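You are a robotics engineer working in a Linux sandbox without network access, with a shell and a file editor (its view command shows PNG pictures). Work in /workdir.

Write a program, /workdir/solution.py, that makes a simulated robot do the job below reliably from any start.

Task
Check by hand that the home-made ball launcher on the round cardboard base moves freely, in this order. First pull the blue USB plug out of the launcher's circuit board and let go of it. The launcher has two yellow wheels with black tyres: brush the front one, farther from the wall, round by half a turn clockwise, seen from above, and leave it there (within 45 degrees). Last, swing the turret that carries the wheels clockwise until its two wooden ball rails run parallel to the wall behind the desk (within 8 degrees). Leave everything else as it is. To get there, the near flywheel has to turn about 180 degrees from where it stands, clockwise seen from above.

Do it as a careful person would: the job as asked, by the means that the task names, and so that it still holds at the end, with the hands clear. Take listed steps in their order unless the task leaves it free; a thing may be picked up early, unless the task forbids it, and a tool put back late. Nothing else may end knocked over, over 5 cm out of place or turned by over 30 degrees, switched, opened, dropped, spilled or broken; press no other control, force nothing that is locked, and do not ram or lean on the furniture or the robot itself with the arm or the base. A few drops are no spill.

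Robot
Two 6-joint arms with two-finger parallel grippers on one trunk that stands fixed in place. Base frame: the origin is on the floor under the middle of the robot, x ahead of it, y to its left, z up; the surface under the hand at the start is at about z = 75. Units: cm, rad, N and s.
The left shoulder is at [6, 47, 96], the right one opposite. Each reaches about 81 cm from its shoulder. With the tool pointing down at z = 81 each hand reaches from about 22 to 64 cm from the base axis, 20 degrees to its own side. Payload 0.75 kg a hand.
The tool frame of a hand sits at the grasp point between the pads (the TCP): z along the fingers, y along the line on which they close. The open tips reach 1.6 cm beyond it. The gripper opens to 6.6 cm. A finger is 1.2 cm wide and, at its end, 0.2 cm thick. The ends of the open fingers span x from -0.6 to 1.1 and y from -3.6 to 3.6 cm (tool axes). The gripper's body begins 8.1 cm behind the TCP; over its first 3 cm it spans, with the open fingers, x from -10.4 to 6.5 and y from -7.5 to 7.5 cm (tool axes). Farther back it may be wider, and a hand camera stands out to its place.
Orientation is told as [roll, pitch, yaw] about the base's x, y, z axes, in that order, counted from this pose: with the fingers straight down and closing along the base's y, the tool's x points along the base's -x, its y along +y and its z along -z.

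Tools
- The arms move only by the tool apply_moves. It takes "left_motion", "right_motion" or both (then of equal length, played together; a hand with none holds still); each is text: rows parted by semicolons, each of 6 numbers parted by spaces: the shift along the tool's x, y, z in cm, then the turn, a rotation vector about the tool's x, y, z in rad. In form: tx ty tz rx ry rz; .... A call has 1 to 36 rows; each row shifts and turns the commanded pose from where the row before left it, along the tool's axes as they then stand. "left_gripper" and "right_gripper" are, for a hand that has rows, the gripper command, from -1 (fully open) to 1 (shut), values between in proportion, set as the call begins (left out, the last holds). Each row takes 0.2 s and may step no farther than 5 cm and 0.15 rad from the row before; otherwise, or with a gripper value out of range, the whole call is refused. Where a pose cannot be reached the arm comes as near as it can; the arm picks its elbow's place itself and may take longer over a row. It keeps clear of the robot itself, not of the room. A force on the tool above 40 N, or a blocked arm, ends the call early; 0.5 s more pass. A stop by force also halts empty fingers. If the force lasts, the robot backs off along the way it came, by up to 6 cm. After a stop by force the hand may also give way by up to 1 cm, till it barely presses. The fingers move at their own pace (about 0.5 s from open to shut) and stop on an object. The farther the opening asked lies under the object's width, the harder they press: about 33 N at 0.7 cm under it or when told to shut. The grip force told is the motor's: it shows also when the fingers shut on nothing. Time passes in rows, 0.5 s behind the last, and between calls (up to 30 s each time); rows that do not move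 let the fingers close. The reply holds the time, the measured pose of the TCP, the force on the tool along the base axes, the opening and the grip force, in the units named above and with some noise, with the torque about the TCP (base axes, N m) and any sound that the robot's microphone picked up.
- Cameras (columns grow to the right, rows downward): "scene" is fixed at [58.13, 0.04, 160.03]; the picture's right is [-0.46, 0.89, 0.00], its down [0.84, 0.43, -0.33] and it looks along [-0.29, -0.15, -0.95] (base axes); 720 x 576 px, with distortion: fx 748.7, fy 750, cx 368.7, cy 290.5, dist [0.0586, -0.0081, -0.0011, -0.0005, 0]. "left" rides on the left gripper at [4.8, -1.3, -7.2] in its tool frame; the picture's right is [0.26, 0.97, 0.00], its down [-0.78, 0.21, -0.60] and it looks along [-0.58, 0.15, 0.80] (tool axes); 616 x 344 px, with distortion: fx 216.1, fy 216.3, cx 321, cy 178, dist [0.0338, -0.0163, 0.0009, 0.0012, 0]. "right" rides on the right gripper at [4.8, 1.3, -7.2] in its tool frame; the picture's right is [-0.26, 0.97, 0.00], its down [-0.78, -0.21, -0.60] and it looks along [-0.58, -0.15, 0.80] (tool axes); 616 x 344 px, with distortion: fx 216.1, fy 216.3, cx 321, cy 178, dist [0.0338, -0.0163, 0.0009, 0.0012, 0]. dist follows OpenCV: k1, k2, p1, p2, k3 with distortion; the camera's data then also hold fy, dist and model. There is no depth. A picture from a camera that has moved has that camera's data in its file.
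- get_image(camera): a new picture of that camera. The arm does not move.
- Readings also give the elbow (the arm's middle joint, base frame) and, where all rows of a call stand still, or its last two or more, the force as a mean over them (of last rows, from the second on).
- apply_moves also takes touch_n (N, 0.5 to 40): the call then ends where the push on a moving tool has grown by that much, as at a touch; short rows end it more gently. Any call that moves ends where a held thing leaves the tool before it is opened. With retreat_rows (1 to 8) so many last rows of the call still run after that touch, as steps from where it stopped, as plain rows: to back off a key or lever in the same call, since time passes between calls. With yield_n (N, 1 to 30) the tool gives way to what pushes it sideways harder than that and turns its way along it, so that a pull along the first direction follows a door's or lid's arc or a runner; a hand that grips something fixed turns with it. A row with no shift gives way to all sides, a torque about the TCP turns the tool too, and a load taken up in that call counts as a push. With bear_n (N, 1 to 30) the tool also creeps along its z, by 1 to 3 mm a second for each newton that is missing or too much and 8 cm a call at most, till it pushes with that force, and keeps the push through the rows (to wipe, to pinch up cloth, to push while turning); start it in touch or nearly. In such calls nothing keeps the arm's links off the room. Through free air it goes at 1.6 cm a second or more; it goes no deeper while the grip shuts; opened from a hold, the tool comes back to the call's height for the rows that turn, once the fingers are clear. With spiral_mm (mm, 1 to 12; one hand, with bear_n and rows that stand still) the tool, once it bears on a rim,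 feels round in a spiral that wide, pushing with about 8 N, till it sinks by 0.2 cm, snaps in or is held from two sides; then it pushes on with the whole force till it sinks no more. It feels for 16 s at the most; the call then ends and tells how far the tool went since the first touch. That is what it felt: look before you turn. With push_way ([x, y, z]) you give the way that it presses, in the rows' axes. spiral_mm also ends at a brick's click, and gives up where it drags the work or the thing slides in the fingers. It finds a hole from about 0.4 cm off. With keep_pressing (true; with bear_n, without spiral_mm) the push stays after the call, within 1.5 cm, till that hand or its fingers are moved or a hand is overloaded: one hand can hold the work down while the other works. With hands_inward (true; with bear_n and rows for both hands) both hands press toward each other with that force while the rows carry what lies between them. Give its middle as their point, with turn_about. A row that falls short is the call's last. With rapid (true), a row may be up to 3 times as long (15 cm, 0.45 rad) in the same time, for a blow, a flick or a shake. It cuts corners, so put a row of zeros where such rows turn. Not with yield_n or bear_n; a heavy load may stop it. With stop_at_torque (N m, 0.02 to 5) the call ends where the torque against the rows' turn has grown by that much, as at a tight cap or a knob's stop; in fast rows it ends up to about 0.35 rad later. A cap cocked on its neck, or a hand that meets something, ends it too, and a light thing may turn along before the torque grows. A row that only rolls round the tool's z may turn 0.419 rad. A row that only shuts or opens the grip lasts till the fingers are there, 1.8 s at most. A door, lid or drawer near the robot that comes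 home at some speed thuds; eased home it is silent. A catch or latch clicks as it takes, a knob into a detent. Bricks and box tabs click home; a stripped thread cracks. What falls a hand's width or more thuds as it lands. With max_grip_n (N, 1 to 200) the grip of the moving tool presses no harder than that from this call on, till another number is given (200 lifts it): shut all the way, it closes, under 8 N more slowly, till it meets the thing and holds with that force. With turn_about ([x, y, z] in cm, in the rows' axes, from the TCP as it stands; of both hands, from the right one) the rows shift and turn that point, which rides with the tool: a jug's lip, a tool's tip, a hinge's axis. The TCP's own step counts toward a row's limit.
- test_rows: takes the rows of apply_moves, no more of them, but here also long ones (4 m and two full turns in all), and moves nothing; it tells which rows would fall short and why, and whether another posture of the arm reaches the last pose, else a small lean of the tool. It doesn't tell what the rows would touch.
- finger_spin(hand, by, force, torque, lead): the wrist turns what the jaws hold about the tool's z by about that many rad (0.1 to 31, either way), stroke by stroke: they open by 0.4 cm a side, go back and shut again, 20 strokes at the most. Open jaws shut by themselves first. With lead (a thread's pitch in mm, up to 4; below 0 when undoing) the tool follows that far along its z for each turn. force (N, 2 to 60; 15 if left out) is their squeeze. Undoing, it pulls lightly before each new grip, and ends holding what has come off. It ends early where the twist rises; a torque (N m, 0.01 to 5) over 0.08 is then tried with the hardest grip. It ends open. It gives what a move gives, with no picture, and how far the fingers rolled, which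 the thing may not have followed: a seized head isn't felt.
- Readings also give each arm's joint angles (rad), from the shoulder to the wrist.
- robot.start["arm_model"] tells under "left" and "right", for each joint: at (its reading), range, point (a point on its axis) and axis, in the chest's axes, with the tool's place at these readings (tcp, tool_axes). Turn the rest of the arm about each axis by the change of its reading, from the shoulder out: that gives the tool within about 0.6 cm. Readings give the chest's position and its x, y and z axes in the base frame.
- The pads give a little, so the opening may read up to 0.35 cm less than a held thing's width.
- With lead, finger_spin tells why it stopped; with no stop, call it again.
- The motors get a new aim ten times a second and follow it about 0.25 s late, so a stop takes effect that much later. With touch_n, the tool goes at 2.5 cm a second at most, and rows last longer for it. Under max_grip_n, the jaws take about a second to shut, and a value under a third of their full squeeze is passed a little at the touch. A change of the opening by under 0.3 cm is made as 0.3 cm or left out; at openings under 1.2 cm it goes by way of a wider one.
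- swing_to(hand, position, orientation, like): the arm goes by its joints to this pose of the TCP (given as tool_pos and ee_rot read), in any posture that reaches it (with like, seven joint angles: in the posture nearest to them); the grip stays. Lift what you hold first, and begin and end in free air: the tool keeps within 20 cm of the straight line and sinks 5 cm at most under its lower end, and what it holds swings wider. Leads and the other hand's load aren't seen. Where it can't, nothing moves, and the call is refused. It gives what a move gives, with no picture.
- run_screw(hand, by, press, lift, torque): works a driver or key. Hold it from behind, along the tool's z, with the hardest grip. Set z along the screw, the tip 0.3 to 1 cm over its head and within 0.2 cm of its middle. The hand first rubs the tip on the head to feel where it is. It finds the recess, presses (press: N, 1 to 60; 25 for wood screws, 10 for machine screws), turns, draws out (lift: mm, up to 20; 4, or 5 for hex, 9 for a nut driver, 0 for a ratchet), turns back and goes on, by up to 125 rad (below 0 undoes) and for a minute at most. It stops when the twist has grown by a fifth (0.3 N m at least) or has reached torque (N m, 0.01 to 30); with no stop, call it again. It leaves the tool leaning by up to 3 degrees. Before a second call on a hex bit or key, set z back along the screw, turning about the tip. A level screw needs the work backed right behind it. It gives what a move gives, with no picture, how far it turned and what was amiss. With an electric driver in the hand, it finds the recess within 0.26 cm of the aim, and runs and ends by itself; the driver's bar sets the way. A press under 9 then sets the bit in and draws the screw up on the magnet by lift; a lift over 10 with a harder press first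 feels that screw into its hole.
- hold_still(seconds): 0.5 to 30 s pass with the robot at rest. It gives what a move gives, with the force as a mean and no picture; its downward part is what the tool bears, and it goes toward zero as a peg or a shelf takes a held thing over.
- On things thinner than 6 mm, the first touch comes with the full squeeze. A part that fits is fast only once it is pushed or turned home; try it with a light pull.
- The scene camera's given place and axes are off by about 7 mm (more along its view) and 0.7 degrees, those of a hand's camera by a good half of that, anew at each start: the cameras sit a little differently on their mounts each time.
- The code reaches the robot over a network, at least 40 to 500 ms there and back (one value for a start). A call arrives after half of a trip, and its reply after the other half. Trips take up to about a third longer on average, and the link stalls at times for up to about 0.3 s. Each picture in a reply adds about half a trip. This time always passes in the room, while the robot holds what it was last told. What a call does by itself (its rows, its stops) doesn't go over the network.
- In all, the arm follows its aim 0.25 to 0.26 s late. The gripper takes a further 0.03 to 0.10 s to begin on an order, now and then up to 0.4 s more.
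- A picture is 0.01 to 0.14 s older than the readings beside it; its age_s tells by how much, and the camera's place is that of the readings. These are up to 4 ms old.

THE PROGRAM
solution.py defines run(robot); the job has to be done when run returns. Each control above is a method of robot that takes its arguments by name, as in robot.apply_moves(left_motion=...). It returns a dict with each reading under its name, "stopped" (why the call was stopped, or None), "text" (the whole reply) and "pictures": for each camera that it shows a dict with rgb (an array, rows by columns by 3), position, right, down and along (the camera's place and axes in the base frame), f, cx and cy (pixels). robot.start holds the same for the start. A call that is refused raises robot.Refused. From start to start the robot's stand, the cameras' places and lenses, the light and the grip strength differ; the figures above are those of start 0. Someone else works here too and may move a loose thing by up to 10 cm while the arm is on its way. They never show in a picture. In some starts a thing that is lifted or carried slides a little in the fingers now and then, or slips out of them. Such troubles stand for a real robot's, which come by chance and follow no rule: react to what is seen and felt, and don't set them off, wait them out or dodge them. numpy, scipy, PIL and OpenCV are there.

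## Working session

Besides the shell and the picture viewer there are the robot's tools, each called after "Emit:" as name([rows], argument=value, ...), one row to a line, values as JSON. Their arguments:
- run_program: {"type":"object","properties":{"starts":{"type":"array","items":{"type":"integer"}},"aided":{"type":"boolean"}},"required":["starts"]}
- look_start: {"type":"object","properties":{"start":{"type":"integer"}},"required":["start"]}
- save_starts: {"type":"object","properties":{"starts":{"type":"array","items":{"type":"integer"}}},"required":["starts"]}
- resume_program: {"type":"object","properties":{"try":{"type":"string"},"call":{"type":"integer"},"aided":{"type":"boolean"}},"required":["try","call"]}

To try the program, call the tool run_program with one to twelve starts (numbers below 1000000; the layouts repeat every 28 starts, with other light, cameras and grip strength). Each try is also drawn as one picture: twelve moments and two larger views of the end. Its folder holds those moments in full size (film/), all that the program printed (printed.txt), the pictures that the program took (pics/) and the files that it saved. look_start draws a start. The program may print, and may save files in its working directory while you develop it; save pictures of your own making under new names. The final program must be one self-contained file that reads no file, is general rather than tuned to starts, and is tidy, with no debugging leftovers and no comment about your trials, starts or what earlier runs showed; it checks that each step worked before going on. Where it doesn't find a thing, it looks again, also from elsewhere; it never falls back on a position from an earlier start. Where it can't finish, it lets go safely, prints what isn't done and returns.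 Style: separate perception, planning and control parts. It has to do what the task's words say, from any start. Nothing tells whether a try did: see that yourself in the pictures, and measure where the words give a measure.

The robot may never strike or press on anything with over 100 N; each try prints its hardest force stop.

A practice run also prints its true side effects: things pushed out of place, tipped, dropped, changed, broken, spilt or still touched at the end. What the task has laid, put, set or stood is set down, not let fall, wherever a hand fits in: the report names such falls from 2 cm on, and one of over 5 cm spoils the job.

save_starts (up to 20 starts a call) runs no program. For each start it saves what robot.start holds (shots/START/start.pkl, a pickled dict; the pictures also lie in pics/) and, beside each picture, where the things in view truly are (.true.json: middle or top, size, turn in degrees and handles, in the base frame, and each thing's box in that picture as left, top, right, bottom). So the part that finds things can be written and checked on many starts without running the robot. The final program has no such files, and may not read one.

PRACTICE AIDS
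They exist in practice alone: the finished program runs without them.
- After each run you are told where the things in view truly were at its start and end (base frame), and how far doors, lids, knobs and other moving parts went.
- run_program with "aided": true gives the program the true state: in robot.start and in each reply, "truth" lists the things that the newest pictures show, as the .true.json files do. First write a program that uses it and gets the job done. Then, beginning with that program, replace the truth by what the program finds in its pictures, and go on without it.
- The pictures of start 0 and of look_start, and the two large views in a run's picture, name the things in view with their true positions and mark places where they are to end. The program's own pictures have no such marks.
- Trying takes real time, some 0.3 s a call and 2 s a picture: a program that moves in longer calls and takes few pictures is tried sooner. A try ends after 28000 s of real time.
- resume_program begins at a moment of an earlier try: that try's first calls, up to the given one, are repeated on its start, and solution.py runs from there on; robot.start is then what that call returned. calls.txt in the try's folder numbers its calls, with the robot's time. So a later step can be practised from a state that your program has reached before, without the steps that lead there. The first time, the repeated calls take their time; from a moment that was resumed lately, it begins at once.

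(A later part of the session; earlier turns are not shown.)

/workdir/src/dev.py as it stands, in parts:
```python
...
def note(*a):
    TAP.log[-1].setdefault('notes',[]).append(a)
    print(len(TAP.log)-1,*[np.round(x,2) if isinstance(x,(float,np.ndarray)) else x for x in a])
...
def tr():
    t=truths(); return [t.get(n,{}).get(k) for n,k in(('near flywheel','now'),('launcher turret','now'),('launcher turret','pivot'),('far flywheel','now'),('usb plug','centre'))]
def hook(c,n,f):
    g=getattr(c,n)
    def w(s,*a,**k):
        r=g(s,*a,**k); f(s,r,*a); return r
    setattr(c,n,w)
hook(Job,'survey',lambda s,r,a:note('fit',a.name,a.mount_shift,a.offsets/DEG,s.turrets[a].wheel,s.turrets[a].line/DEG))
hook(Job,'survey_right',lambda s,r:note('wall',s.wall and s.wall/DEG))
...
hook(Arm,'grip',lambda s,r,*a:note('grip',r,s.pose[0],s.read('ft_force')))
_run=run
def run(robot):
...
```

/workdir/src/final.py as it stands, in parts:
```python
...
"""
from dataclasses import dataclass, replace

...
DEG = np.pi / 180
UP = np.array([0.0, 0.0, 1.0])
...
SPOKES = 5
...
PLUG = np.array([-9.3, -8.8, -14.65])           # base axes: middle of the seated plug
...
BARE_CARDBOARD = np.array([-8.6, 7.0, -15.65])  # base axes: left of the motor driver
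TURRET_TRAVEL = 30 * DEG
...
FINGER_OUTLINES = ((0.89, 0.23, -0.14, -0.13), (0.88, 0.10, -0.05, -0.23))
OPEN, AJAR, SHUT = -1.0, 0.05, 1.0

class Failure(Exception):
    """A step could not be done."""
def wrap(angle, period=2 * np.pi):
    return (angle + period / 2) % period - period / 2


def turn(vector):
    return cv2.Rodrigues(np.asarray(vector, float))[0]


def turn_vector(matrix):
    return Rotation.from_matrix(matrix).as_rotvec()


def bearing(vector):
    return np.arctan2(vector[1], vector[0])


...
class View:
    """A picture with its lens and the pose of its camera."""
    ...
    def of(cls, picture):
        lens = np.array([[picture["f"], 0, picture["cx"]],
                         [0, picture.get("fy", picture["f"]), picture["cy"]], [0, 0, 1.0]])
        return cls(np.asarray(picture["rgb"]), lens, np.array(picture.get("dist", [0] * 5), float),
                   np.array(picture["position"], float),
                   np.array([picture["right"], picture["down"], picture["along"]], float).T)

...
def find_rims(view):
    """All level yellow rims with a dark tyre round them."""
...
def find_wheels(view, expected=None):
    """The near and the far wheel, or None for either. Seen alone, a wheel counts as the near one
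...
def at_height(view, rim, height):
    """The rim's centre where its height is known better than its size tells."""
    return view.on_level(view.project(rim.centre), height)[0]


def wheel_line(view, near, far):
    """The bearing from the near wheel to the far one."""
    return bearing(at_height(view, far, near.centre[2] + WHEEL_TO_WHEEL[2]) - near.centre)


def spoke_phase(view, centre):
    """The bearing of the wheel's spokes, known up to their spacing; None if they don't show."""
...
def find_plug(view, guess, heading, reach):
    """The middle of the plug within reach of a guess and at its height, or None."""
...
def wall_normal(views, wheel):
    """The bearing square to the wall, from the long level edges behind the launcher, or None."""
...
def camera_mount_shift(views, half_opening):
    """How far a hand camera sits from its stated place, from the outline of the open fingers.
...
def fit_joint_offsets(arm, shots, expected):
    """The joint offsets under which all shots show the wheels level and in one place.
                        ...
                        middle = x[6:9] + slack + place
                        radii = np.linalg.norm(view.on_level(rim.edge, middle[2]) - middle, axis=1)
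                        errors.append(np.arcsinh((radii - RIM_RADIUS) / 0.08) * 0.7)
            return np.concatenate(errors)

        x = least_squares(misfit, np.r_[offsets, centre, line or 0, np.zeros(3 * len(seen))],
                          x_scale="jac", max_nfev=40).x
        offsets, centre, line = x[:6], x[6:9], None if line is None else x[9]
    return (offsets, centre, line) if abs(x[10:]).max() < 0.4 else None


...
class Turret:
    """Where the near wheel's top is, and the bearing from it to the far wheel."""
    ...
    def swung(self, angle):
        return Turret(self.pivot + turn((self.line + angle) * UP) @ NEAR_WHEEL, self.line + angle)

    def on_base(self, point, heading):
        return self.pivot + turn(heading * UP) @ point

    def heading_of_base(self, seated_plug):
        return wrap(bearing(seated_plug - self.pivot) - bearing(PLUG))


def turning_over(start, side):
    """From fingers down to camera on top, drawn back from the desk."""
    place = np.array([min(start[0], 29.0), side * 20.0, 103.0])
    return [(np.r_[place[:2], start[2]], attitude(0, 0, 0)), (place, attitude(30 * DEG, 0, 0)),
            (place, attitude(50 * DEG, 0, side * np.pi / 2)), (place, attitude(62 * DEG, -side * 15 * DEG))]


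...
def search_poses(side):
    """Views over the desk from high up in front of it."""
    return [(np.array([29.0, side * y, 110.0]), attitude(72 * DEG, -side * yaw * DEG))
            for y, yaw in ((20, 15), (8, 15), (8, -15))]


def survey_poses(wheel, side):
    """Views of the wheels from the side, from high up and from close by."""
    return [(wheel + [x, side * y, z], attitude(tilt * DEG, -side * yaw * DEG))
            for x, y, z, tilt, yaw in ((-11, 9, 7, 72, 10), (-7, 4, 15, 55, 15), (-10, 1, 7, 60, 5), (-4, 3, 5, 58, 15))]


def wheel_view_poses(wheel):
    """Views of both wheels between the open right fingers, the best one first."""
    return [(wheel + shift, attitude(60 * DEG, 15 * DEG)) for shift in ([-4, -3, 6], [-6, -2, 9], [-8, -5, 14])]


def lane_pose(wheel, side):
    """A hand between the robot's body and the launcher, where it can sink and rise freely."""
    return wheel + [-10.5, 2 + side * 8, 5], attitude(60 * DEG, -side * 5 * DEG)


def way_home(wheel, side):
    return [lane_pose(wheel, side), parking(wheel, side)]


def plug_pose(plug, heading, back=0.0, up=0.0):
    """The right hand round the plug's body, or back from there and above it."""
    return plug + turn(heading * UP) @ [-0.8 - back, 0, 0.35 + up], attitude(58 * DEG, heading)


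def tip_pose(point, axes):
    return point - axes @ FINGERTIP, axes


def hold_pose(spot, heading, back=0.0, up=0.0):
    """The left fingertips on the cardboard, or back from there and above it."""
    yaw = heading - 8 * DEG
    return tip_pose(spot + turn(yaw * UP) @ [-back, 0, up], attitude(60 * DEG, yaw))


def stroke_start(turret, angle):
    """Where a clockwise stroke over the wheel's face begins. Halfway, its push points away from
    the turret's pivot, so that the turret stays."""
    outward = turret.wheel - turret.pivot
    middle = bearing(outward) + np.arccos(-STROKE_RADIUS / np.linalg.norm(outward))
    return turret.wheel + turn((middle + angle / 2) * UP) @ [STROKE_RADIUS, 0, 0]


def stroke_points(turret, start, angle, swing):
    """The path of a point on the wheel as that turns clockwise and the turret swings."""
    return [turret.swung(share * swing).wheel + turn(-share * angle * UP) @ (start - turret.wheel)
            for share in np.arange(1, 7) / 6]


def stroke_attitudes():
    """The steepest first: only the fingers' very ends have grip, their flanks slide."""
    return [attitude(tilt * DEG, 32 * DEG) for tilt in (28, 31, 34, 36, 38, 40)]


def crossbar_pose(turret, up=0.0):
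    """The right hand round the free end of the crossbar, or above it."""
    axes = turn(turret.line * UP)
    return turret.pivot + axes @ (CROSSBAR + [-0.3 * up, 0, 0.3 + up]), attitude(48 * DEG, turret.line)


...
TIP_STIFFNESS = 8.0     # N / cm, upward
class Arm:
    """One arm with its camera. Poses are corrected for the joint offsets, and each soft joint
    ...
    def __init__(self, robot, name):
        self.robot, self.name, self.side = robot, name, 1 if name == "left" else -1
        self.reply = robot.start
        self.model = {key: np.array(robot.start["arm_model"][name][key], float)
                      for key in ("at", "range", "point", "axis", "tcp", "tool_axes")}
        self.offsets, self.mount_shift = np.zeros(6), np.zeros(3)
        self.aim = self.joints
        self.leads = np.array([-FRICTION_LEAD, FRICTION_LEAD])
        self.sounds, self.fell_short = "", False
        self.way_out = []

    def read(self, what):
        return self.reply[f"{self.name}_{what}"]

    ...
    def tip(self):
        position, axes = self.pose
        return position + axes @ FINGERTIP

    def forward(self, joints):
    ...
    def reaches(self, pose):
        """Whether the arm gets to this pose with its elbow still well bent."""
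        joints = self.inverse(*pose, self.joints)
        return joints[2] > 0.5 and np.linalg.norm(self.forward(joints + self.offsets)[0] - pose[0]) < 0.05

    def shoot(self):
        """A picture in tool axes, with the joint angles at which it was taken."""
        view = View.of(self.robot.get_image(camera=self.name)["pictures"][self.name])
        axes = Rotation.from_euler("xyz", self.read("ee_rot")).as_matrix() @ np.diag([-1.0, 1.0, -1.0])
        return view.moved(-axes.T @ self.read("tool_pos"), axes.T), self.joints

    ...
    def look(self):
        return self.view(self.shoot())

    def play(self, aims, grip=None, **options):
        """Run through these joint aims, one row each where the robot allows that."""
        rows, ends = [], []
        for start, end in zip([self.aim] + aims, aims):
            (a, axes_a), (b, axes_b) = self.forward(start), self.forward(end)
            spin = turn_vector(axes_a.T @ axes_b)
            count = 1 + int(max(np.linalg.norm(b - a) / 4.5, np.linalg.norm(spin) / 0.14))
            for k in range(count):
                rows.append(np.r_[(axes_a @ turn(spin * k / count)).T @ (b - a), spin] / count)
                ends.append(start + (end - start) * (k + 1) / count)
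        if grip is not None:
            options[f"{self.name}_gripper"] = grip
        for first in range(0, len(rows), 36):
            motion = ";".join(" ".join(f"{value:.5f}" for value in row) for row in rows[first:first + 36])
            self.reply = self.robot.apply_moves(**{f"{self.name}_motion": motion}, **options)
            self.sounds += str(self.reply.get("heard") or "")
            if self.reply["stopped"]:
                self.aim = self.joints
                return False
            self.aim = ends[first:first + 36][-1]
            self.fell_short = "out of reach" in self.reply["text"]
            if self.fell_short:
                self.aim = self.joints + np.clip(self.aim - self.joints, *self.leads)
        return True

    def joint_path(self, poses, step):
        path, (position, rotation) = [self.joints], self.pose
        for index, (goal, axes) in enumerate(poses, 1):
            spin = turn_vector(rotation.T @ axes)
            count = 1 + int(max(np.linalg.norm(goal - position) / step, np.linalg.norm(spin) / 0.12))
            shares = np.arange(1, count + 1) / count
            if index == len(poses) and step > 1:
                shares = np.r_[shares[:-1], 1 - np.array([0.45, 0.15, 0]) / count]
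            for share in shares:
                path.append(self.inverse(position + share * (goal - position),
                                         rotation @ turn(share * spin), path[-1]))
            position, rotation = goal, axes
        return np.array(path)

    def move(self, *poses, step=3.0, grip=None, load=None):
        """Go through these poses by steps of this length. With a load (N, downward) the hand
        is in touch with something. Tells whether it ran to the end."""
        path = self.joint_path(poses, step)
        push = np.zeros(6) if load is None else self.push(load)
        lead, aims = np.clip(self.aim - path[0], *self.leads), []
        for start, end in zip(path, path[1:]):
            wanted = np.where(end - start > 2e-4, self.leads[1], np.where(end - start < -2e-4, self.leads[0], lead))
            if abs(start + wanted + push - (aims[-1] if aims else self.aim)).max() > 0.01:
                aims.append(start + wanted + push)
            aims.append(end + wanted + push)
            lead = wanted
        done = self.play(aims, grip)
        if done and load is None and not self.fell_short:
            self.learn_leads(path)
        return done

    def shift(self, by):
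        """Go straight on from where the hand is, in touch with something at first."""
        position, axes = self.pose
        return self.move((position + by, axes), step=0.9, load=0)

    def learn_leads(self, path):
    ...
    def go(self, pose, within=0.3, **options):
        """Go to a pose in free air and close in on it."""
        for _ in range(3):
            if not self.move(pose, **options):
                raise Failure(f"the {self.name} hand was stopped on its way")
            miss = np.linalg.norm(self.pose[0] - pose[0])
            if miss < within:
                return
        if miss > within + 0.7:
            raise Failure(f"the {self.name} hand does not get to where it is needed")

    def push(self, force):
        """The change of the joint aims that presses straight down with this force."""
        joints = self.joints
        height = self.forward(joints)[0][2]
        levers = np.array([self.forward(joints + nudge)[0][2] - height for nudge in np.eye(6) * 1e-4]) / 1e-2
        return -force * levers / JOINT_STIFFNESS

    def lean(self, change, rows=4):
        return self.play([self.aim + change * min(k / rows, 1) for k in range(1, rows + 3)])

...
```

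```bash
cd /workdir && cp src/final.py src/final_v1.py && python - <<'EOF'
s=open('src/final.py').read()
def rep(a,b):
    global s
    assert s.count(a)==1,(s.count(a),a)
    s=s.replace(a,b)
def between(a,b,new):
    global s
    i=s.index(a); j=s.index(b,i) if b else len(s); s=s[:i]+new+s[j:]
between("    def play(self","    def joint_path(",'''    def play(self, aims, grip=None, **options):
        """Run through these joint aims, one row each where the robot allows that. Tells whether
        the robot took them all as they were."""
        rows, ends, taken = [], [], True
        for start, end in zip([self.aim] + aims, aims):
            (a, axes_a), (b, axes_b) = self.forward(start), self.forward(end)
            spin = turn_vector(axes_a.T @ axes_b)
            count = 1 + int(max(np.linalg.norm(b - a) / 4.5, np.linalg.norm(spin) / 0.14))
            for k in range(count):
                rows.append(np.r_[(axes_a @ turn(spin * k / count)).T @ (b - a), spin] / count)
                ends.append(start + (end - start) * (k + 1) / count)
        if grip is not None:
            options[f"{self.name}_gripper"] = grip
        for first in range(0, len(rows), 36):
            motion = ";".join(" ".join(f"{value:.5f}" for value in row) for row in rows[first:first + 36])
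            self.reply = self.robot.apply_moves(**{f"{self.name}_motion": motion}, **options)
            if self.reply["stopped"]:
                self.aim = self.joints
                raise Failure(f"the {self.name} hand was stopped ({self.reply['stopped']})")
            self.aim = ends[first:first + 36][-1]
            if "out of reach" in self.reply["text"]:
                self.aim, taken = self.joints + np.clip(self.aim - self.joints, *self.leads), False
        return taken

''')
rep('''        is in touch with something. Tells whether it ran to the end."""''','''        is in touch with something."""''')
between("        done = self.play(aims, grip)","    def shift(",'''        if self.play(aims, grip) and load is None:
            self.learn_leads(path)

''')
rep("        return self.move((position + by","        self.move((position + by")
rep('''            if not self.move(pose, **options):
                raise Failure(f"the {self.name} hand was stopped on its way")
''','''            self.move(pose, **options)
''')
rep('''        self.sounds, self.fell_short = "", False
''','')
between("    def lean(self",None,'''    def lean(self, force):
        """Press down harder by this much."""
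        change = self.push(force)
        self.play([self.aim + change * min(k / 4, 1) for k in range(1, 7)])

    def press(self, force):
        """Lean down until the force reading has come to this. Tells whether it has."""
        level = self.tip[2]
        for _ in range(8):
            missing = force - self.read("ft_force")[2]
            if missing < 2.5 or level - self.tip[2] > 2:
                break
            self.lean(min(0.8 * missing, 12))
        return missing < 5

    def grip(self, command, **options):
        self.play([self.aim] * 4, command, **options)
        return self.read("gripper_width")

    def leave(self):
        """Let go of what is held and take the way out into free air."""
        if self.read("gripper_width") > 0.5 and self.read("finger_force") > 4:
            self.grip(AJAR)
        if self.way_out and np.linalg.norm(self.way_out[0][0] - self.pose[0]) < 4:
            self.move(self.way_out.pop(0), step=0.7, load=0)
        if self.way_out:
            self.move(*self.way_out)
        self.way_out = []


# ------------------------------------------------------------------------------------------
# The job
# ------------------------------------------------------------------------------------------

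HOLD_FORCE = 32.0
BRUSH_FORCE = 6.0
PULL = 3.0
STROKE = 38 * DEG           # well under the spokes' spacing, so that turns can be counted
WHEEL_GOAL = 174 * DEG      # the turret's swing adds to it as seen from above
SHORT_OF_WALL = 1.5 * DEG   # the turret's end stop lies just beyond


class Job:
    """The steps and what is known so far. Each arm places things in its own corrected frame;
    without a name, the turret and the wall are those of the right arm."""

    def __init__(self, robot):
        self.robot = robot
        self.left, self.right = Arm(robot, "left"), Arm(robot, "right")
        self.turret = self.wall = None
        self.turret_on_base = None
        self.spokes, self.turned, self.stroke = None, 0.0, 0.0

    # Looking

    def wheel_from_above(self):
        view = View.of(self.robot.get_image(camera="scene")["pictures"]["scene"])
        return view, min(find_rims(view), key=lambda rim: rim.centre[0], default=None)

    def check_in_place(self, before):
        view, rim = self.wheel_from_above()
        if before and rim and np.linalg.norm(at_height(view, rim, before.centre[2]) - before.centre) > 0.7:
            raise Failure("the launcher has been moved")

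    def search(self, arm, by_hand):
        """Roughly where the near wheel is."""
        rim = None if by_hand else self.wheel_from_above()[1]
        for pose in search_poses(arm.side):
            if rim is None:
                arm.move(pose, grip=OPEN)
                rim = find_wheels(arm.look())[0]
        if rim is None:
            raise Failure("the launcher's wheels are not to be seen")
        return rim.centre

    def survey(self, arm):
        """Look at the wheels from several places and correct the arm by them. Gives the turret
        and the views."""
        for by_hand in (False, True):
            wheel, shots = self.search(arm, by_hand), []
            arm.way_out = way_home(wheel, arm.side)
            for pose in survey_poses(wheel, arm.side):
                arm.move(pose, grip=OPEN)
                shots.append(arm.shoot())
            arm.mount_shift = camera_mount_shift([view for view, _ in shots], arm.read("gripper_width") / 2)
            fit = fit_joint_offsets(arm, shots, wheel)
            if fit:
                arm.offsets = fit[0]
                return Turret(*fit[1:]), [arm.view(shot) for shot in shots]
            arm.leave()
        raise Failure(f"the {arm.name} camera does not show the wheels in one place")

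    def survey_right(self):
        self.turret, views = self.survey(self.right)
        self.wall = wall_normal(views, self.turret.wheel)

    def look_at_wheels(self):
        """Bring the turret and the count of the near wheel's turning up to date."""
        for _ in range(2):
            for pose in wheel_view_poses(self.turret.wheel):
                self.right.move(pose, grip=OPEN)
                self.right.way_out = way_home(self.turret.wheel, self.right.side)
                view = self.right.look()
                near, far = find_wheels(view)
                phase = far and spoke_phase(view, near.centre)
                if phase is not None:
                    wheel = at_height(view, near, self.turret.wheel[2])
                    self.turret = Turret(wheel, wheel_line(view, near, far))
                    return self.count_turning(phase - self.turret.line)
            self.right.leave()
            self.survey_right()
        raise Failure("the wheel's spokes are not to be seen")

    def count_turning(self, spokes):
        if self.spokes is not None:
            likely = 0.7 * self.stroke
            self.turned += likely + wrap(self.spokes - spokes - likely, 2 * np.pi / SPOKES)
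        self.spokes, self.stroke = spokes, 0.0

    def look_at_wall(self):
        views = []
        for pose in search_poses(self.right.side):
            self.right.move(pose)
            views.append(self.right.look())
        self.wall = wall_normal(views, self.turret.wheel)
        if self.wall is None:
            raise Failure("the wall is not to be seen")

    def look_at_plug(self, heading):
        """The plug's middle, seen from above its socket and then from closer by; or None."""
        arm, seat = self.right, self.turret.on_base(PLUG, heading)
        way_out = [plug_pose(seat, heading, 6.5, 7)] + way_home(self.turret.wheel, arm.side)
        for up, grip in ((7, AJAR), (11, OPEN)):
            arm.go(plug_pose(seat, heading, 6.5, up), grip=grip)
            arm.way_out = list(way_out)
            plug = find_plug(arm.look(), seat - ahead(heading), heading, 3.5)
            if plug is not None:
                arm.go(plug_pose(plug, heading, 3.5, 4), grip=AJAR)
                closer = find_plug(arm.look(), plug, heading, 1.0)
                return plug if closer is None else closer
        return None

    # Acting

    def get_ready(self):
        for arm in (self.left, self.right):
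            arm.move(*turning_over(arm.pose[0], arm.side), grip=OPEN)

    def hold_base(self, turret, seen):
        """Press the cardboard down with the left fingertips."""
        arm, heading = self.left, turret.line - self.turret_on_base
        spot = turret.on_base(BARE_CARDBOARD, heading)
        way = [hold_pose(spot, heading, *away) for away in ((7.5, 7), (5, 4.5), (0.8, 2.2))]
        arm.way_out = way_home(turret.wheel, arm.side)
        arm.move(lane_pose(turret.wheel, arm.side), way[0], grip=SHUT)
        arm.way_out.insert(0, way[0])
        arm.go(way[1])
        self.check_in_place(seen)
        arm.way_out[:0] = way[2], way[1]
        arm.move(way[2], hold_pose(spot, heading, 0, 0.5), step=1.0)
        if not arm.press(HOLD_FORCE) or abs(arm.tip[2] - spot[2]) > 1.2:
            raise Failure("the left hand has no hold on the cardboard")

    def pull_plug(self, plug, heading, distance):
        """Tells whether the plug was heard to come out and stayed between the fingers."""
        arm, came_out = self.right, False
        arm.way_out.insert(0, plug_pose(plug, heading, 2, 3))
        arm.go(plug_pose(plug, heading, 0.3, 1.8), within=0.2)
        arm.go(plug_pose(plug, heading), within=0.25, step=0.7)
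        if 0.8 < arm.grip(SHUT, max_grip_n=200) < 1.8:
            arm.shift(-distance * ahead(heading) - 0.2 * UP)
            came_out = "pop" in str(arm.reply.get("heard")) and arm.read("gripper_width") > 0.8
        arm.grip(AJAR)
        arm.shift(3 * UP)
        return came_out

    def plug_gap(self, plug):
        """How far the plug lies from its seat, outward."""
        heading = self.turret.line - self.turret_on_base
        return (self.turret.on_base(PLUG, heading) - plug) @ ahead(heading)

    def unplug(self):
        seen = self.wheel_from_above()[1]
        left_turret = self.survey(self.left)[0]
        self.left.leave()
        self.survey_right()
        self.right.move(lane_pose(self.turret.wheel, self.right.side))
        self.check_in_place(seen)
        if self.turret_on_base is None:
            plug = self.look_at_plug(self.turret.line - TURRET_TRAVEL / 2)
            if plug is None:
                raise Failure("the plug is not to be seen")
            self.turret_on_base = self.turret.line - self.turret.heading_of_base(plug)
        heading = self.turret.line - self.turret_on_base
        self.hold_base(left_turret, seen)
        plug = self.look_at_plug(heading)
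        if plug is None:
            raise Failure("the plug is not to be seen")
        came_out = self.pull_plug(plug, heading, np.clip(PULL - self.plug_gap(plug), 1, PULL))
        plug = self.look_at_plug(heading)
        self.left.leave()
        self.right.move(*self.right.way_out[:-1])
        self.look_at_wheels()
        if not (came_out if plug is None else self.plug_gap(plug) > 0.6 * PULL):
            raise Failure("the plug has not come clear of its socket")

    def brush(self, angle, swing):
        """One stroke of the shut right fingertips, to turn the wheel clockwise by this angle."""
        arm, turret = self.right, self.turret
        start, choices = stroke_start(turret, angle), stroke_attitudes()
        axes = next((axes for axes in choices if arm.reaches(tip_pose(start, axes))), choices[-1])
        arm.move(tip_pose(start + 3 * UP, axes), grip=SHUT)
        arm.way_out.insert(0, tip_pose(start + 3 * UP, axes))
        arm.go(tip_pose(start + 1.8 * UP, axes), within=0.4, step=0.7)
        arm.move(tip_pose(start + 0.5 * UP, axes), step=0.5)
        arm.lean(BRUSH_FORCE + TIP_STIFFNESS * np.clip(arm.tip[2] - start[2], 0, 1))
        self.stroke = angle
        arm.move(*[tip_pose(point, arm.pose[1]) for point in stroke_points(turret, arm.tip, angle, swing)],
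                 step=0.7, load=BRUSH_FORCE)
        arm.shift(2 * UP)

    def turn_wheel(self):
        """Stroke by stroke; each one also leads the turret back to where it stood."""
        self.look_at_wheels()
        line = self.turret.line
        for _ in range(10):
            if abs(WHEEL_GOAL - self.turned) < 10 * DEG:
                return
            self.brush(np.clip(WHEEL_GOAL - self.turned, -STROKE, STROKE),
                       np.clip(line - self.turret.line, -3 * DEG, 3 * DEG))
            self.look_at_wheels()
        if abs(WHEEL_GOAL - self.turned) > 25 * DEG:
            raise Failure(f"the wheel has turned by {self.turned / DEG:.0f} degrees")

    def swing(self, angle):
        """Take the crossbar's free end and lead it round the pivot by this angle."""
        arm, turret = self.right, self.turret
        arm.move(crossbar_pose(turret, 7), grip=ROUND_CROSSBAR)
        arm.way_out.insert(0, crossbar_pose(turret, 7))
        arm.go(crossbar_pose(turret, 2.5))
        arm.go(crossbar_pose(turret), within=0.3, step=0.7)
        if 1.2 < arm.grip(SHUT, max_grip_n=10) < 2.6:
            self.turret = turret.swung(angle)
            arm.move(*[crossbar_pose(turret.swung(a)) for a in np.linspace(0, angle, 9)[1:]], step=0.7, load=0)
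        arm.grip(ROUND_CROSSBAR)
        arm.shift(3 * UP)
        arm.move(crossbar_pose(self.turret, 8))

    def swing_turret(self):
        self.look_at_wheels()
        if self.wall is None:
            self.look_at_wall()
        for _ in range(3):
            angle = wrap(self.wall + SHORT_OF_WALL - self.turret.line)
            if abs(angle) < 2.5 * DEG:
                return
            self.swing(angle)
            self.look_at_wheels()
        if abs(wrap(self.wall - self.turret.line)) > 5 * DEG:
            raise Failure("the rails do not stay parallel to the wall")

    def clear_hands(self):
        for arm in (self.right, self.left):
            for _ in range(2):
                with suppress(Failure, self.robot.Refused):
                    arm.leave()


def run(robot):
    job = Job(robot)
    steps = [("turn the hands to the launcher", job.get_ready), ("pull the USB plug", job.unplug),
             ("turn the front wheel", job.turn_wheel), ("swing the turret", job.swing_turret)]
    failures = 0
    while steps and failures < 5:
        name, step = steps[0]
        try:
            step()
            steps.pop(0)
        except (Failure, robot.Refused) as trouble:
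            failures += 1
            print(f"Could not {name}: {trouble}.")
            job.clear_hands()
    job.clear_hands()
    if steps:
        print("Not done: " + ", ".join(name for name, _ in steps) + ".")
    else:
        print(f"Done: the plug is out, the wheel has turned by {job.turned / DEG:.0f} degrees and the rails "
              f"lie {abs(wrap(job.turret.line - job.wall)) / DEG:.0f} degrees off the wall's line.")
''')
rep("from dataclasses import","from contextlib import suppress\nfrom dataclasses import")
rep("OPEN, AJAR, SHUT = -1.0, 0.05, 1.0","OPEN, ROUND_CROSSBAR, AJAR, SHUT = -1.0, -0.2, 0.05, 1.0")
rep('''def bearing(vector):''','''def ahead(heading):
    return np.array([np.cos(heading), np.sin(heading), 0.0])


def bearing(vector):''')
rep("if abs(x[10:]).max() < 0.4 else None","if line is not None and abs(x[10:]).max() < 0.4 else None")
open('src/final.py','w').write(s)
d=open('src/dev.py').read()
i=d.index("hook(Job,'survey',"); j=d.index("_run=run")
d=d[:i]+'''hook(Job,'survey',lambda s,r,a:note('fit',a.name,a.mount_shift,a.offsets/DEG,r[0].wheel,r[0].line/DEG))
hook(Job,'survey_right',lambda s,r:note('wall',s.wall and s.wall/DEG))
hook(Job,'look_at_wheels',lambda s,r:note('wheels',s.turned/DEG,s.turret.wheel,'off wall',(s.turret.line-(s.wall or 0))/DEG,'true',tr()[:4]))
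hook(Job,'look_at_plug',lambda s,r,*a:note('plug',None if r is None else r-s.turret.wheel,'true',tr()[1:3],tr()[4]))
hook(Job,'hold_base',lambda s,r,*a:note('hold',s.turret_on_base/DEG,s.left.tip-a[0].wheel,s.left.read('ft_force')))
hook(Arm,'grip',lambda s,r,*a:note('grip',r,s.pose[0],s.read('ft_force')))
'''+d[j:]
open('src/dev.py','w').write(d)
EOF
cat src/final.py src/dev.py > solution.py && python -c "import solution"
```

```text
(no output)
```

Emit:
run_program(starts=[1,2,3,5], aided=true)

```text
start 1: the program ran to its end; ended at 191 s after 109 calls; force stops 0; side effects: none; picture: runs/022_start1/film.png
truly, at the start (base frame, cm): usb plug middle [50.3, -5.9, 76.7], turned -90.0 degrees; near flywheel middle [53.1, 0.1, 90.0], turned to -0.0 degrees (shut 0.0, open 360.0); launcher turret middle [54.3, 12.1, 97.4], turned to 20.0 degrees (shut 0.0, open 30.0); jumper wire middle [42.3, 7.7, 74.6]; jumper wire middle [42.0, 8.6, 74.1]; jumper wire middle [47.5, 10.1, 75.9]; jumper wire middle [47.9, 6.5, 76.6]; jumper wire middle [46.8, 12.7, 75.2]; jumper wire middle [52.9, -0.2, 81.0]; jumper wire middle [51.5, -5.7, 83.3]; jumper wire middle [52.0, -6.9, 83.2]; jumper wire middle [48.6, -1.9, 75.8]; far flywheel middle [63.0, 3.6, 90.2], turned to -0.0 degrees (shut 0.0, open 360.0); jumper wire middle [49.2, -5.0, 77.6]; jumper wire middle [48.4, -4.9, 76.3]; AA battery middle [57.4, 13.8, 76.6], turned -92.0 degrees
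truly, at the end (base frame, cm): usb plug middle [47.1, -5.9, 76.3], turned -93.0 degrees; near flywheel middle [52.5, 1.9, 90.0], turned to -175.2 degrees (shut 0.0, open 360.0); launcher turret middle [57.2, 13.0, 97.4], turned to 3.2 degrees (shut 0.0, open 30.0); jumper wire middle [50.6, -4.7, 83.3]; jumper wire middle [51.3, -6.2, 82.8]; jumper wire middle [47.1, 13.4, 75.4]; string of hot glue middle [49.2, 21.3, 75.3], turned -90.0 degrees; jumper wire middle [47.5, 10.0, 75.9]; jumper wire middle [41.9, 8.5, 74.1]; jumper wire middle [42.2, 7.7, 74.5]; jumper wire middle [49.0, -5.3, 77.6]; jumper wire middle [47.8, 6.2, 76.6]; jumper wire middle [50.0, -14.4, 75.5]; jumper wire middle [48.2, -5.0, 76.2]; jumper wire middle [52.8, -0.4, 81.0]; jumper wire middle [54.3, -16.3, 76.2]
truly, parts that move: near flywheel turns from 0 (shut) to 360 (open) degrees: -0 at the start, -175.2 to 1.2 on the way, -175.2 at the end; launcher turret turns from 0 (shut) to 30 (open) degrees: 20 at the start, 3.2 to 22.1 on the way, 3.2 at the end; far flywheel turns from 0 (shut) to 360 (open) degrees: -0 at the start, -0.5 to 0.1 on the way, -0.5 at the end
14 fit left [ 0.75 -0.27 -1.26] [ 0.01  0.71  0.41 -4.17 -0.88 -2.3 ] [54.3   1.94 90.5 ] 21.54
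24 fit right [-0.05 -0.17  0.1 ] [-0.01  0.06  0.47 -0.37 -1.68  0.76] [53.41 -0.11 91.36] 20.82
24 wall 1.18
31 plug [ -3.19  -5.72 -14.65] true [20.0, [59.6, 2.9, 84.8]] [50.3, -5.9, 76.7]
38 hold 22.21 [ -2.09  10.15 -15.39] [-1.2, 3.3, 31.9]
43 plug [ -3.28  -5.77 -14.65] true [20.0, [59.6, 2.9, 84.8]] [50.3, -5.9, 76.7]
46 grip 1.22 [49.43 -5.73 77.15] [-6.2, -7.6, 6.0]
47 HEARD pop
48 grip 3.13 [46.71 -5.66 76.7 ] [1.1, 1.3, 0.2]
53 plug [ -6.52  -5.39 -14.65] true [19.9, [59.6, 2.9, 84.8]] [47.4, -5.5, 76.3]
58 wheels 0.0 [53.5  -0.17 91.36] off wall 19.13 true [0.1, 19.9, [59.6, 2.9, 84.8], 0.1]
60 wheels -0.13 [53.41 -0.22 91.36] off wall 19.12 true [0.1, 19.9, [59.6, 2.9, 84.8], 0.1]
69 wheels 42.62 [53.39 -0.29 91.36] off wall 19.29 true [-41.8, 20.0, [59.6, 2.9, 84.8], 0.1]
78 wheels 89.52 [53.44 -0.37 91.36] off wall 20.26 true [-91.3, 21.0, [59.6, 2.9, 84.8], 0.1]
87 wheels 126.83 [53.4  -0.39 91.36] off wall 19.52 true [-127.1, 20.4, [59.6, 2.9, 84.8], 0.1]
96 wheels 173.84 [53.43 -0.3  91.36] off wall 19.8 true [-174.7, 20.5, [59.6, 2.9, 84.8], 0.1]
98 wheels 173.45 [53.48 -0.34 91.36] off wall 19.65 true [-174.7, 20.5, [59.6, 2.9, 84.8], 0.1]
102 grip 1.97 [55.93 -8.54 88.49] [-10.3, -8.8, 3.3]
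104 grip 3.98 [52.38 -6.75 88.51] [-0.7, -0.6, -0.5]
108 wheels 174.06 [52.83  1.64 91.36] off wall 2.15 true [-175.2, 3.2, [59.5, 2.7, 84.8], -0.5]
Done: the plug is out, the wheel has turned by 174 degrees and the rails lie 2 degrees off the wall's line.

start 2: the program ran to its end; ended at 274 s after 146 calls; force stops 4, the hardest at 40 N; side effects: none; picture: runs/022_start2/film.png
truly, at the start (base frame, cm): usb plug middle [50.3, -0.9, 76.7], turned -90.0 degrees; near flywheel middle [53.1, 5.1, 90.0], turned to -0.0 degrees (shut 0.0, open 360.0); launcher turret middle [54.3, 17.1, 97.4], turned to 20.0 degrees (shut 0.0, open 30.0); jumper wire middle [42.3, 12.7, 74.6]; jumper wire middle [42.0, 13.6, 74.1]; jumper wire middle [47.9, 11.5, 76.6]; jumper wire middle [52.0, -1.9, 83.2]; jumper wire middle [51.5, -0.7, 83.3]; jumper wire middle [47.5, 15.1, 75.9]; jumper wire middle [52.9, 4.8, 81.0]; jumper wire middle [46.8, 17.7, 75.2]; jumper wire middle [50.2, -9.2, 75.5]; jumper wire middle [48.6, 3.1, 75.8]; jumper wire middle [49.2, 0.0, 77.6]; jumper wire middle [48.4, 0.1, 76.3]; far flywheel middle [63.0, 8.6, 90.2], turned to -0.0 degrees (shut 0.0, open 360.0)
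truly, at the end (base frame, cm): usb plug middle [47.0, -2.2, 76.2], turned -106.0 degrees; near flywheel middle [52.1, 6.3, 90.0], turned to -169.0 degrees (shut 0.0, open 360.0); launcher turret middle [57.0, 17.3, 97.4], turned to 4.3 degrees (shut 0.0, open 30.0); jumper wire middle [50.1, -0.2, 83.3]; jumper wire middle [50.7, -1.7, 82.9]; jumper wire middle [46.9, 17.5, 75.3]; string of hot glue middle [49.2, 26.3, 75.3], turned -90.0 degrees; jumper wire middle [47.4, 14.7, 75.9]; jumper wire middle [41.9, 12.3, 74.8]; jumper wire middle [41.9, 13.4, 74.0]; jumper wire middle [48.4, -0.8, 77.5]; jumper wire middle [47.6, 11.2, 76.6]; jumper wire middle [49.1, -9.7, 75.5]; jumper wire middle [47.7, -0.3, 76.2]; jumper wire middle [52.3, 4.2, 81.0]; jumper wire middle [53.7, -11.6, 76.3]
truly, parts that move: near flywheel turns from 0 (shut) to 360 (open) degrees: -0 at the start, -169 to -0 on the way, -169 at the end; launcher turret turns from 0 (shut) to 30 (open) degrees: 20 at the start, 4.3 to 22.5 on the way, 4.3 at the end; far flywheel turns from 0 (shut) to 360 (open) degrees: -0 at the start, -0.1 to -0 on the way, -0.1 at the end
 the commanded pose is now the measured one).
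69 wheels 0.47 [51.68  4.86 90.2 ] off wall 18.44 true [-3.4, 20.2, [59.4, 7.7, 84.8], -0.0]
71 STOPPED stopped in row 3 (right hand): the force on the tool passed its limit at 40 N (the readings are from after the stop); the commanded pose is now the measured one
Could not turn the front wheel: the right hand was stopped (stopped in row 3 (right hand): the force on the tool passed its limit at 40 N (the readings are from after the stop); the commanded pose is now the measured one).
75 wheels -0.17 [51.69  4.85 90.2 ] off wall 18.43 true [-3.4, 20.2, [59.4, 7.7, 84.8], -0.0]
84 wheels 38.53 [51.65  4.89 90.2 ] off wall 17.62 true [-42.0, 19.5, [59.3, 7.7, 84.8], -0.0]
89 STOPPED stopped in row 4 (right hand): the force on the tool passed its limit at 40 N (the readings are from after the stop); the commanded pose is now the measured one
Could not turn the front wheel: the right hand was stopped (stopped in row 4 (right hand): the force on the tool passed its limit at 40 N (the readings are from after the stop); the commanded pose is now the measured one).
93 wheels 37.3 [51.62  4.9  90.2 ] off wall 17.64 true [-41.6, 19.5, [59.3, 7.7, 84.8], -0.0]
102 wheels 71.72 [51.62  4.9  90.2 ] off wall 17.96 true [-75.0, 19.8, [59.3, 7.7, 84.8], -0.0]
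104 STOPPED stopped in row 2 (right hand): the force on the tool passed its limit at 40 N (the readings are from after the stop); the commanded pose is now the measured one
Could not turn the front wheel: the right hand was stopped (stopped in row 2 (right hand): the force on the tool passed its limit at 40 N (the readings are from after the stop); the commanded pose is now the measured one).
108 wheels 71.75 [51.5   4.89 90.2 ] off wall 18.06 true [-75.0, 19.8, [59.3, 7.7, 84.8], -0.0]
116 wheels 111.39 [51.77  4.59 90.2 ] off wall 20.68 true [-114.7, 22.5, [59.3, 7.7, 84.8], -0.0]
124 wheels 144.06 [51.71  4.83 90.2 ] off wall 18.94 true [-146.8, 20.8, [59.3, 7.7, 84.8], -0.0]
132 wheels 165.41 [51.58  4.81 90.2 ] off wall 19.05 true [-168.9, 20.8, [59.3, 7.7, 84.8], -0.0]
134 wheels 163.95 [51.65  4.73 90.2 ] off wall 19.17 true [-168.9, 20.8, [59.3, 7.7, 84.8], -0.0]
139 grip 1.99 [53.96 -3.52 87.3 ] [-0.3, -0.8, 4.8]
141 grip 3.98 [50.47 -2.35 87.24] [-5.8, -8.6, 1.9]
145 wheels 165.32 [50.86  6.24 90.2 ] off wall 0.98 true [-169.0, 4.3, [59.2, 7.0, 84.8], -0.1]
Done: the plug is out, the wheel has turned by 165 degrees and the rails lie 1 degrees off the wall's line.

start 3: the program ran to its end; ended at 187 s after 115 calls; force stops 0; side effects: none; picture: runs/022_start3/film.png
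truly, at the start (base frame, cm): usb plug middle [45.3, -5.9, 76.7], turned -90.0 degrees; near flywheel middle [48.1, 0.1, 90.0], turned to -0.0 degrees (shut 0.0, open 360.0); launcher turret middle [49.3, 12.1, 97.4], turned to 20.0 degrees (shut 0.0, open 30.0); jumper wire middle [42.9, 6.5, 76.6]; jumper wire middle [47.9, -0.2, 81.0]; jumper wire middle [42.5, 10.1, 75.9]; jumper wire middle [37.3, 7.7, 74.6]; jumper wire middle [46.5, -5.7, 83.3]; jumper wire middle [41.8, 12.7, 75.2]; far flywheel middle [58.0, 3.6, 90.2], turned to -0.0 degrees (shut 0.0, open 360.0); jumper wire middle [47.0, -6.9, 83.2]; jumper wire middle [37.0, 8.6, 74.1]; jumper wire middle [43.6, -1.9, 75.8]; string of hot glue middle [44.2, 21.3, 75.3], turned -90.0 degrees; jumper wire middle [44.2, -5.0, 77.6]; jumper wire middle [45.2, -14.2, 75.5]
truly, at the end (base frame, cm): usb plug middle [42.3, -6.0, 76.3], turned -96.0 degrees; near flywheel middle [47.5, 2.0, 90.0], turned to -177.2 degrees (shut 0.0, open 360.0); launcher turret middle [52.1, 13.1, 97.4], turned to 3.7 degrees (shut 0.0, open 30.0); jumper wire middle [45.6, -4.6, 83.3]; jumper wire middle [46.3, -6.1, 82.9]; jumper wire middle [41.8, 12.7, 75.2]; jumper wire middle [42.4, 10.1, 75.9]; jumper wire middle [37.1, 7.4, 74.9]; jumper wire middle [44.0, -5.2, 77.6]; string of hot glue middle [44.2, 21.3, 75.3], turned -90.0 degrees; jumper wire middle [45.1, -14.2, 75.5]; jumper wire middle [36.9, 8.6, 74.0]; jumper wire middle [42.8, 6.5, 76.6]; jumper wire middle [43.4, -4.8, 76.2]; jumper wire middle [47.8, -0.2, 81.0]; jumper wire middle [49.4, -16.1, 76.2]
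truly, parts that move: near flywheel turns from 0 (shut) to 360 (open) degrees: -0 at the start, -177.2 to 3.5 on the way, -177.2 at the end; launcher turret turns from 0 (shut) to 30 (open) degrees: 20 at the start, 3.7 to 21.2 on the way, 3.7 at the end; far flywheel turns from 0 (shut) to 360 (open) degrees: -0 at the start, -0 to -0 on the way, -0 at the end
14 fit left [ 0.43  0.09 -0.55] [0.01 0.94 0.15 2.   0.35 1.76] [47.26 -0.41 89.95] 19.7
24 fit right [ 0.19  0.26 -0.82] [-0.01  0.64 -0.01 -0.78  0.71  1.32] [48.06 -0.12 90.5 ] 19.86
24 wall 0.94
31 plug [ -3.15  -6.01 -14.65] true [20.0, [54.6, 2.9, 84.8]] [45.3, -5.9, 76.7]
39 hold 20.72 [ -1.89  10.11 -15.4 ] [0.2, 3.3, 31.3]
43 plug [ -3.1   -6.07 -14.65] true [20.0, [54.6, 2.9, 84.8]] [45.3, -5.9, 76.7]
46 grip 1.26 [44.21 -6.11 76.42] [-7.0, -9.3, 8.5]
47 HEARD pop
48 grip 3.11 [41.55 -6.05 76.22] [-0.5, -1.3, 0.1]
53 plug [ -6.3   -6.12 -14.65] true [20.0, [54.6, 2.9, 84.8]] [42.4, -5.9, 76.3]
58 wheels 0.0 [48.16 -0.01 90.5 ] off wall 18.85 true [0.0, 20.0, [54.6, 2.9, 84.8], 0.0]
60 wheels 0.24 [48.15 -0.14 90.5 ] off wall 18.71 true [0.0, 20.0, [54.6, 2.9, 84.8], 0.0]
68 wheels 32.45 [48.2  -0.17 90.5 ] off wall 19.99 true [-33.2, 21.1, [54.6, 2.9, 84.8], 0.0]
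76 wheels 69.47 [48.15 -0.06 90.5 ] off wall 18.15 true [-69.3, 19.4, [54.6, 2.9, 84.8], 0.0]
84 wheels 103.33 [48.06 -0.04 90.5 ] off wall 18.15 true [-103.9, 19.3, [54.6, 2.9, 84.8], 0.0]
92 wheels 141.69 [48.04  0.12 90.5 ] off wall 16.8 true [-141.5, 18.0, [54.6, 2.9, 84.8], 0.0]
100 wheels 176.45 [48.03  0.08 90.5 ] off wall 16.97 true [-177.2, 18.2, [54.6, 2.9, 84.8], 0.0]
102 wheels 176.06 [47.94  0.08 90.5 ] off wall 17.02 true [-177.2, 18.2, [54.6, 2.9, 84.8], 0.0]
108 grip 1.99 [49.92 -8.35 87.55] [-0.7, -0.7, -0.5]
110 grip 3.98 [47.29 -6.86 87.6 ] [-1.0, -2.1, 0.2]
114 wheels 176.62 [47.44  1.8  90.5 ] off wall 2.23 true [-177.2, 3.7, [54.5, 2.8, 84.8], -0.0]
Done: the plug is out, the wheel has turned by 177 degrees and the rails lie 2 degrees off the wall's line.

start 5: the program ran to its end; ended at 206 s after 122 calls; force stops 4, the hardest at 40 N; side effects: none; picture: runs/022_start5/film.png
truly, at the start (base frame, cm): usb plug middle [50.3, -0.9, 76.7], turned -90.0 degrees; near flywheel middle [53.1, 5.1, 90.0], turned to -0.0 degrees (shut 0.0, open 360.0); launcher turret middle [54.3, 17.1, 97.4], turned to 20.0 degrees (shut 0.0, open 30.0); jumper wire middle [42.3, 12.7, 74.6]; jumper wire middle [42.0, 13.6, 74.1]; jumper wire middle [47.9, 11.5, 76.6]; jumper wire middle [47.5, 15.1, 75.9]; jumper wire middle [46.8, 17.7, 75.2]; jumper wire middle [51.5, -0.7, 83.3]; jumper wire middle [52.9, 4.8, 81.0]; jumper wire middle [52.0, -1.9, 83.2]; far flywheel middle [63.0, 8.6, 90.2], turned to -0.0 degrees (shut 0.0, open 360.0); jumper wire middle [48.6, 3.1, 75.8]; jumper wire middle [49.2, 0.0, 77.6]; jumper wire middle [48.4, 0.1, 76.3]; AA battery middle [57.4, 18.8, 76.6], turned -92.0 degrees
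truly, at the end (base frame, cm): usb plug middle [47.4, -0.6, 76.3], turned -89.0 degrees; near flywheel middle [53.4, 4.4, 90.0], turned to -134.1 degrees (shut 0.0, open 360.0); launcher turret middle [53.4, 16.5, 97.4], turned to 25.7 degrees (shut 0.0, open 30.0); jumper wire middle [52.3, -2.2, 83.4]; jumper wire middle [51.7, -0.9, 83.3]; jumper wire middle [46.8, 17.7, 75.2]; jumper wire middle [47.5, 15.1, 75.9]; jumper wire middle [42.1, 12.1, 75.0]; jumper wire middle [42.0, 13.6, 73.9]; jumper wire middle [47.8, 11.6, 76.6]; jumper wire middle [50.2, -9.2, 75.5]; jumper wire middle [49.1, -0.2, 77.5]; jumper wire middle [54.5, -11.0, 76.2]; jumper wire middle [48.4, 0.2, 76.2]; jumper wire middle [52.9, 4.8, 81.0]; AA battery middle [57.3, 18.8, 76.6], turned -92.0 degrees
truly, parts that move: near flywheel turns from 0 (shut) to 360 (open) degrees: -0 at the start, -134.1 to -0 on the way, -134.1 at the end; launcher turret turns from 0 (shut) to 30 (open) degrees: 20 at the start, 20 to 26.3 on the way, 25.7 at the end; far flywheel turns from 0 (shut) to 360 (open) degrees: -0 at the start, -3.2 to -0 on the way, -3.1 at the end
6, 7.9, 84.8], -3.2]
62 wheels 0.77 [53.92  3.89 90.72] off wall 24.92 true [-3.2, 26.1, [59.6, 7.9, 84.8], -3.2]
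66 STOPPED stopped in row 4 (right hand): the force on the tool passed its limit at 40 N (the readings are from after the stop); the commanded pose is now the measured one
Could not turn the front wheel: the right hand was stopped (stopped in row 4 (right hand): the force on the tool passed its limit at 40 N (the readings are from after the stop); the commanded pose is now the measured one).
70 wheels 0.76 [53.87  3.93 90.72] off wall 24.98 true [-3.2, 26.1, [59.6, 7.9, 84.8], -3.2]
79 wheels 36.5 [53.78  3.93 90.72] off wall 25.03 true [-39.2, 26.1, [59.6, 7.9, 84.8], -3.2]
81 STOPPED stopped in row 4 (right hand): the force on the tool passed its limit at 40 N (the readings are from after the stop); the commanded pose is now the measured one
Could not turn the front wheel: the right hand was stopped (stopped in row 4 (right hand): the force on the tool passed its limit at 40 N (the readings are from after the stop); the commanded pose is now the measured one).
85 wheels 35.84 [53.86  3.9  90.72] off wall 24.99 true [-39.2, 26.1, [59.6, 7.9, 84.8], -3.2]
95 wheels 76.54 [53.72  3.9  90.72] off wall 25.25 true [-78.8, 26.3, [59.6, 7.9, 84.8], -3.2]
103 wheels 114.47 [53.72  3.94 90.72] off wall 24.98 true [-117.0, 26.0, [59.6, 7.9, 84.8], -3.1]
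105 STOPPED stopped in row 3 (right hand): the force on the tool passed its limit at 40 N (the readings are from after the stop); the commanded pose is now the measured one
Could not turn the front wheel: the right hand was stopped (stopped in row 3 (right hand): the force on the tool passed its limit at 40 N (the readings are from after the stop); the commanded pose is now the measured one).
109 wheels 114.13 [53.93  3.94 90.72] off wall 24.97 true [-117.0, 26.0, [59.6, 7.9, 84.8], -3.1]
112 STOPPED stopped in row 3 (right hand): the force on the tool passed its limit at 40 N (the readings are from after the stop); the commanded pose is now the measured one
Could not turn the front wheel: the right hand was stopped (stopped in row 3 (right hand): the force on the tool passed its limit at 40 N (the readings are from after the stop); the commanded pose is now the measured one).
116 wheels 114.42 [53.86  3.91 90.72] off wall 24.88 true [-117.0, 26.0, [59.6, 7.9, 84.8], -3.1]
Could not turn the front wheel: the right hand does not get to where it is needed.
Not done: turn the front wheel, swing the turret.
```

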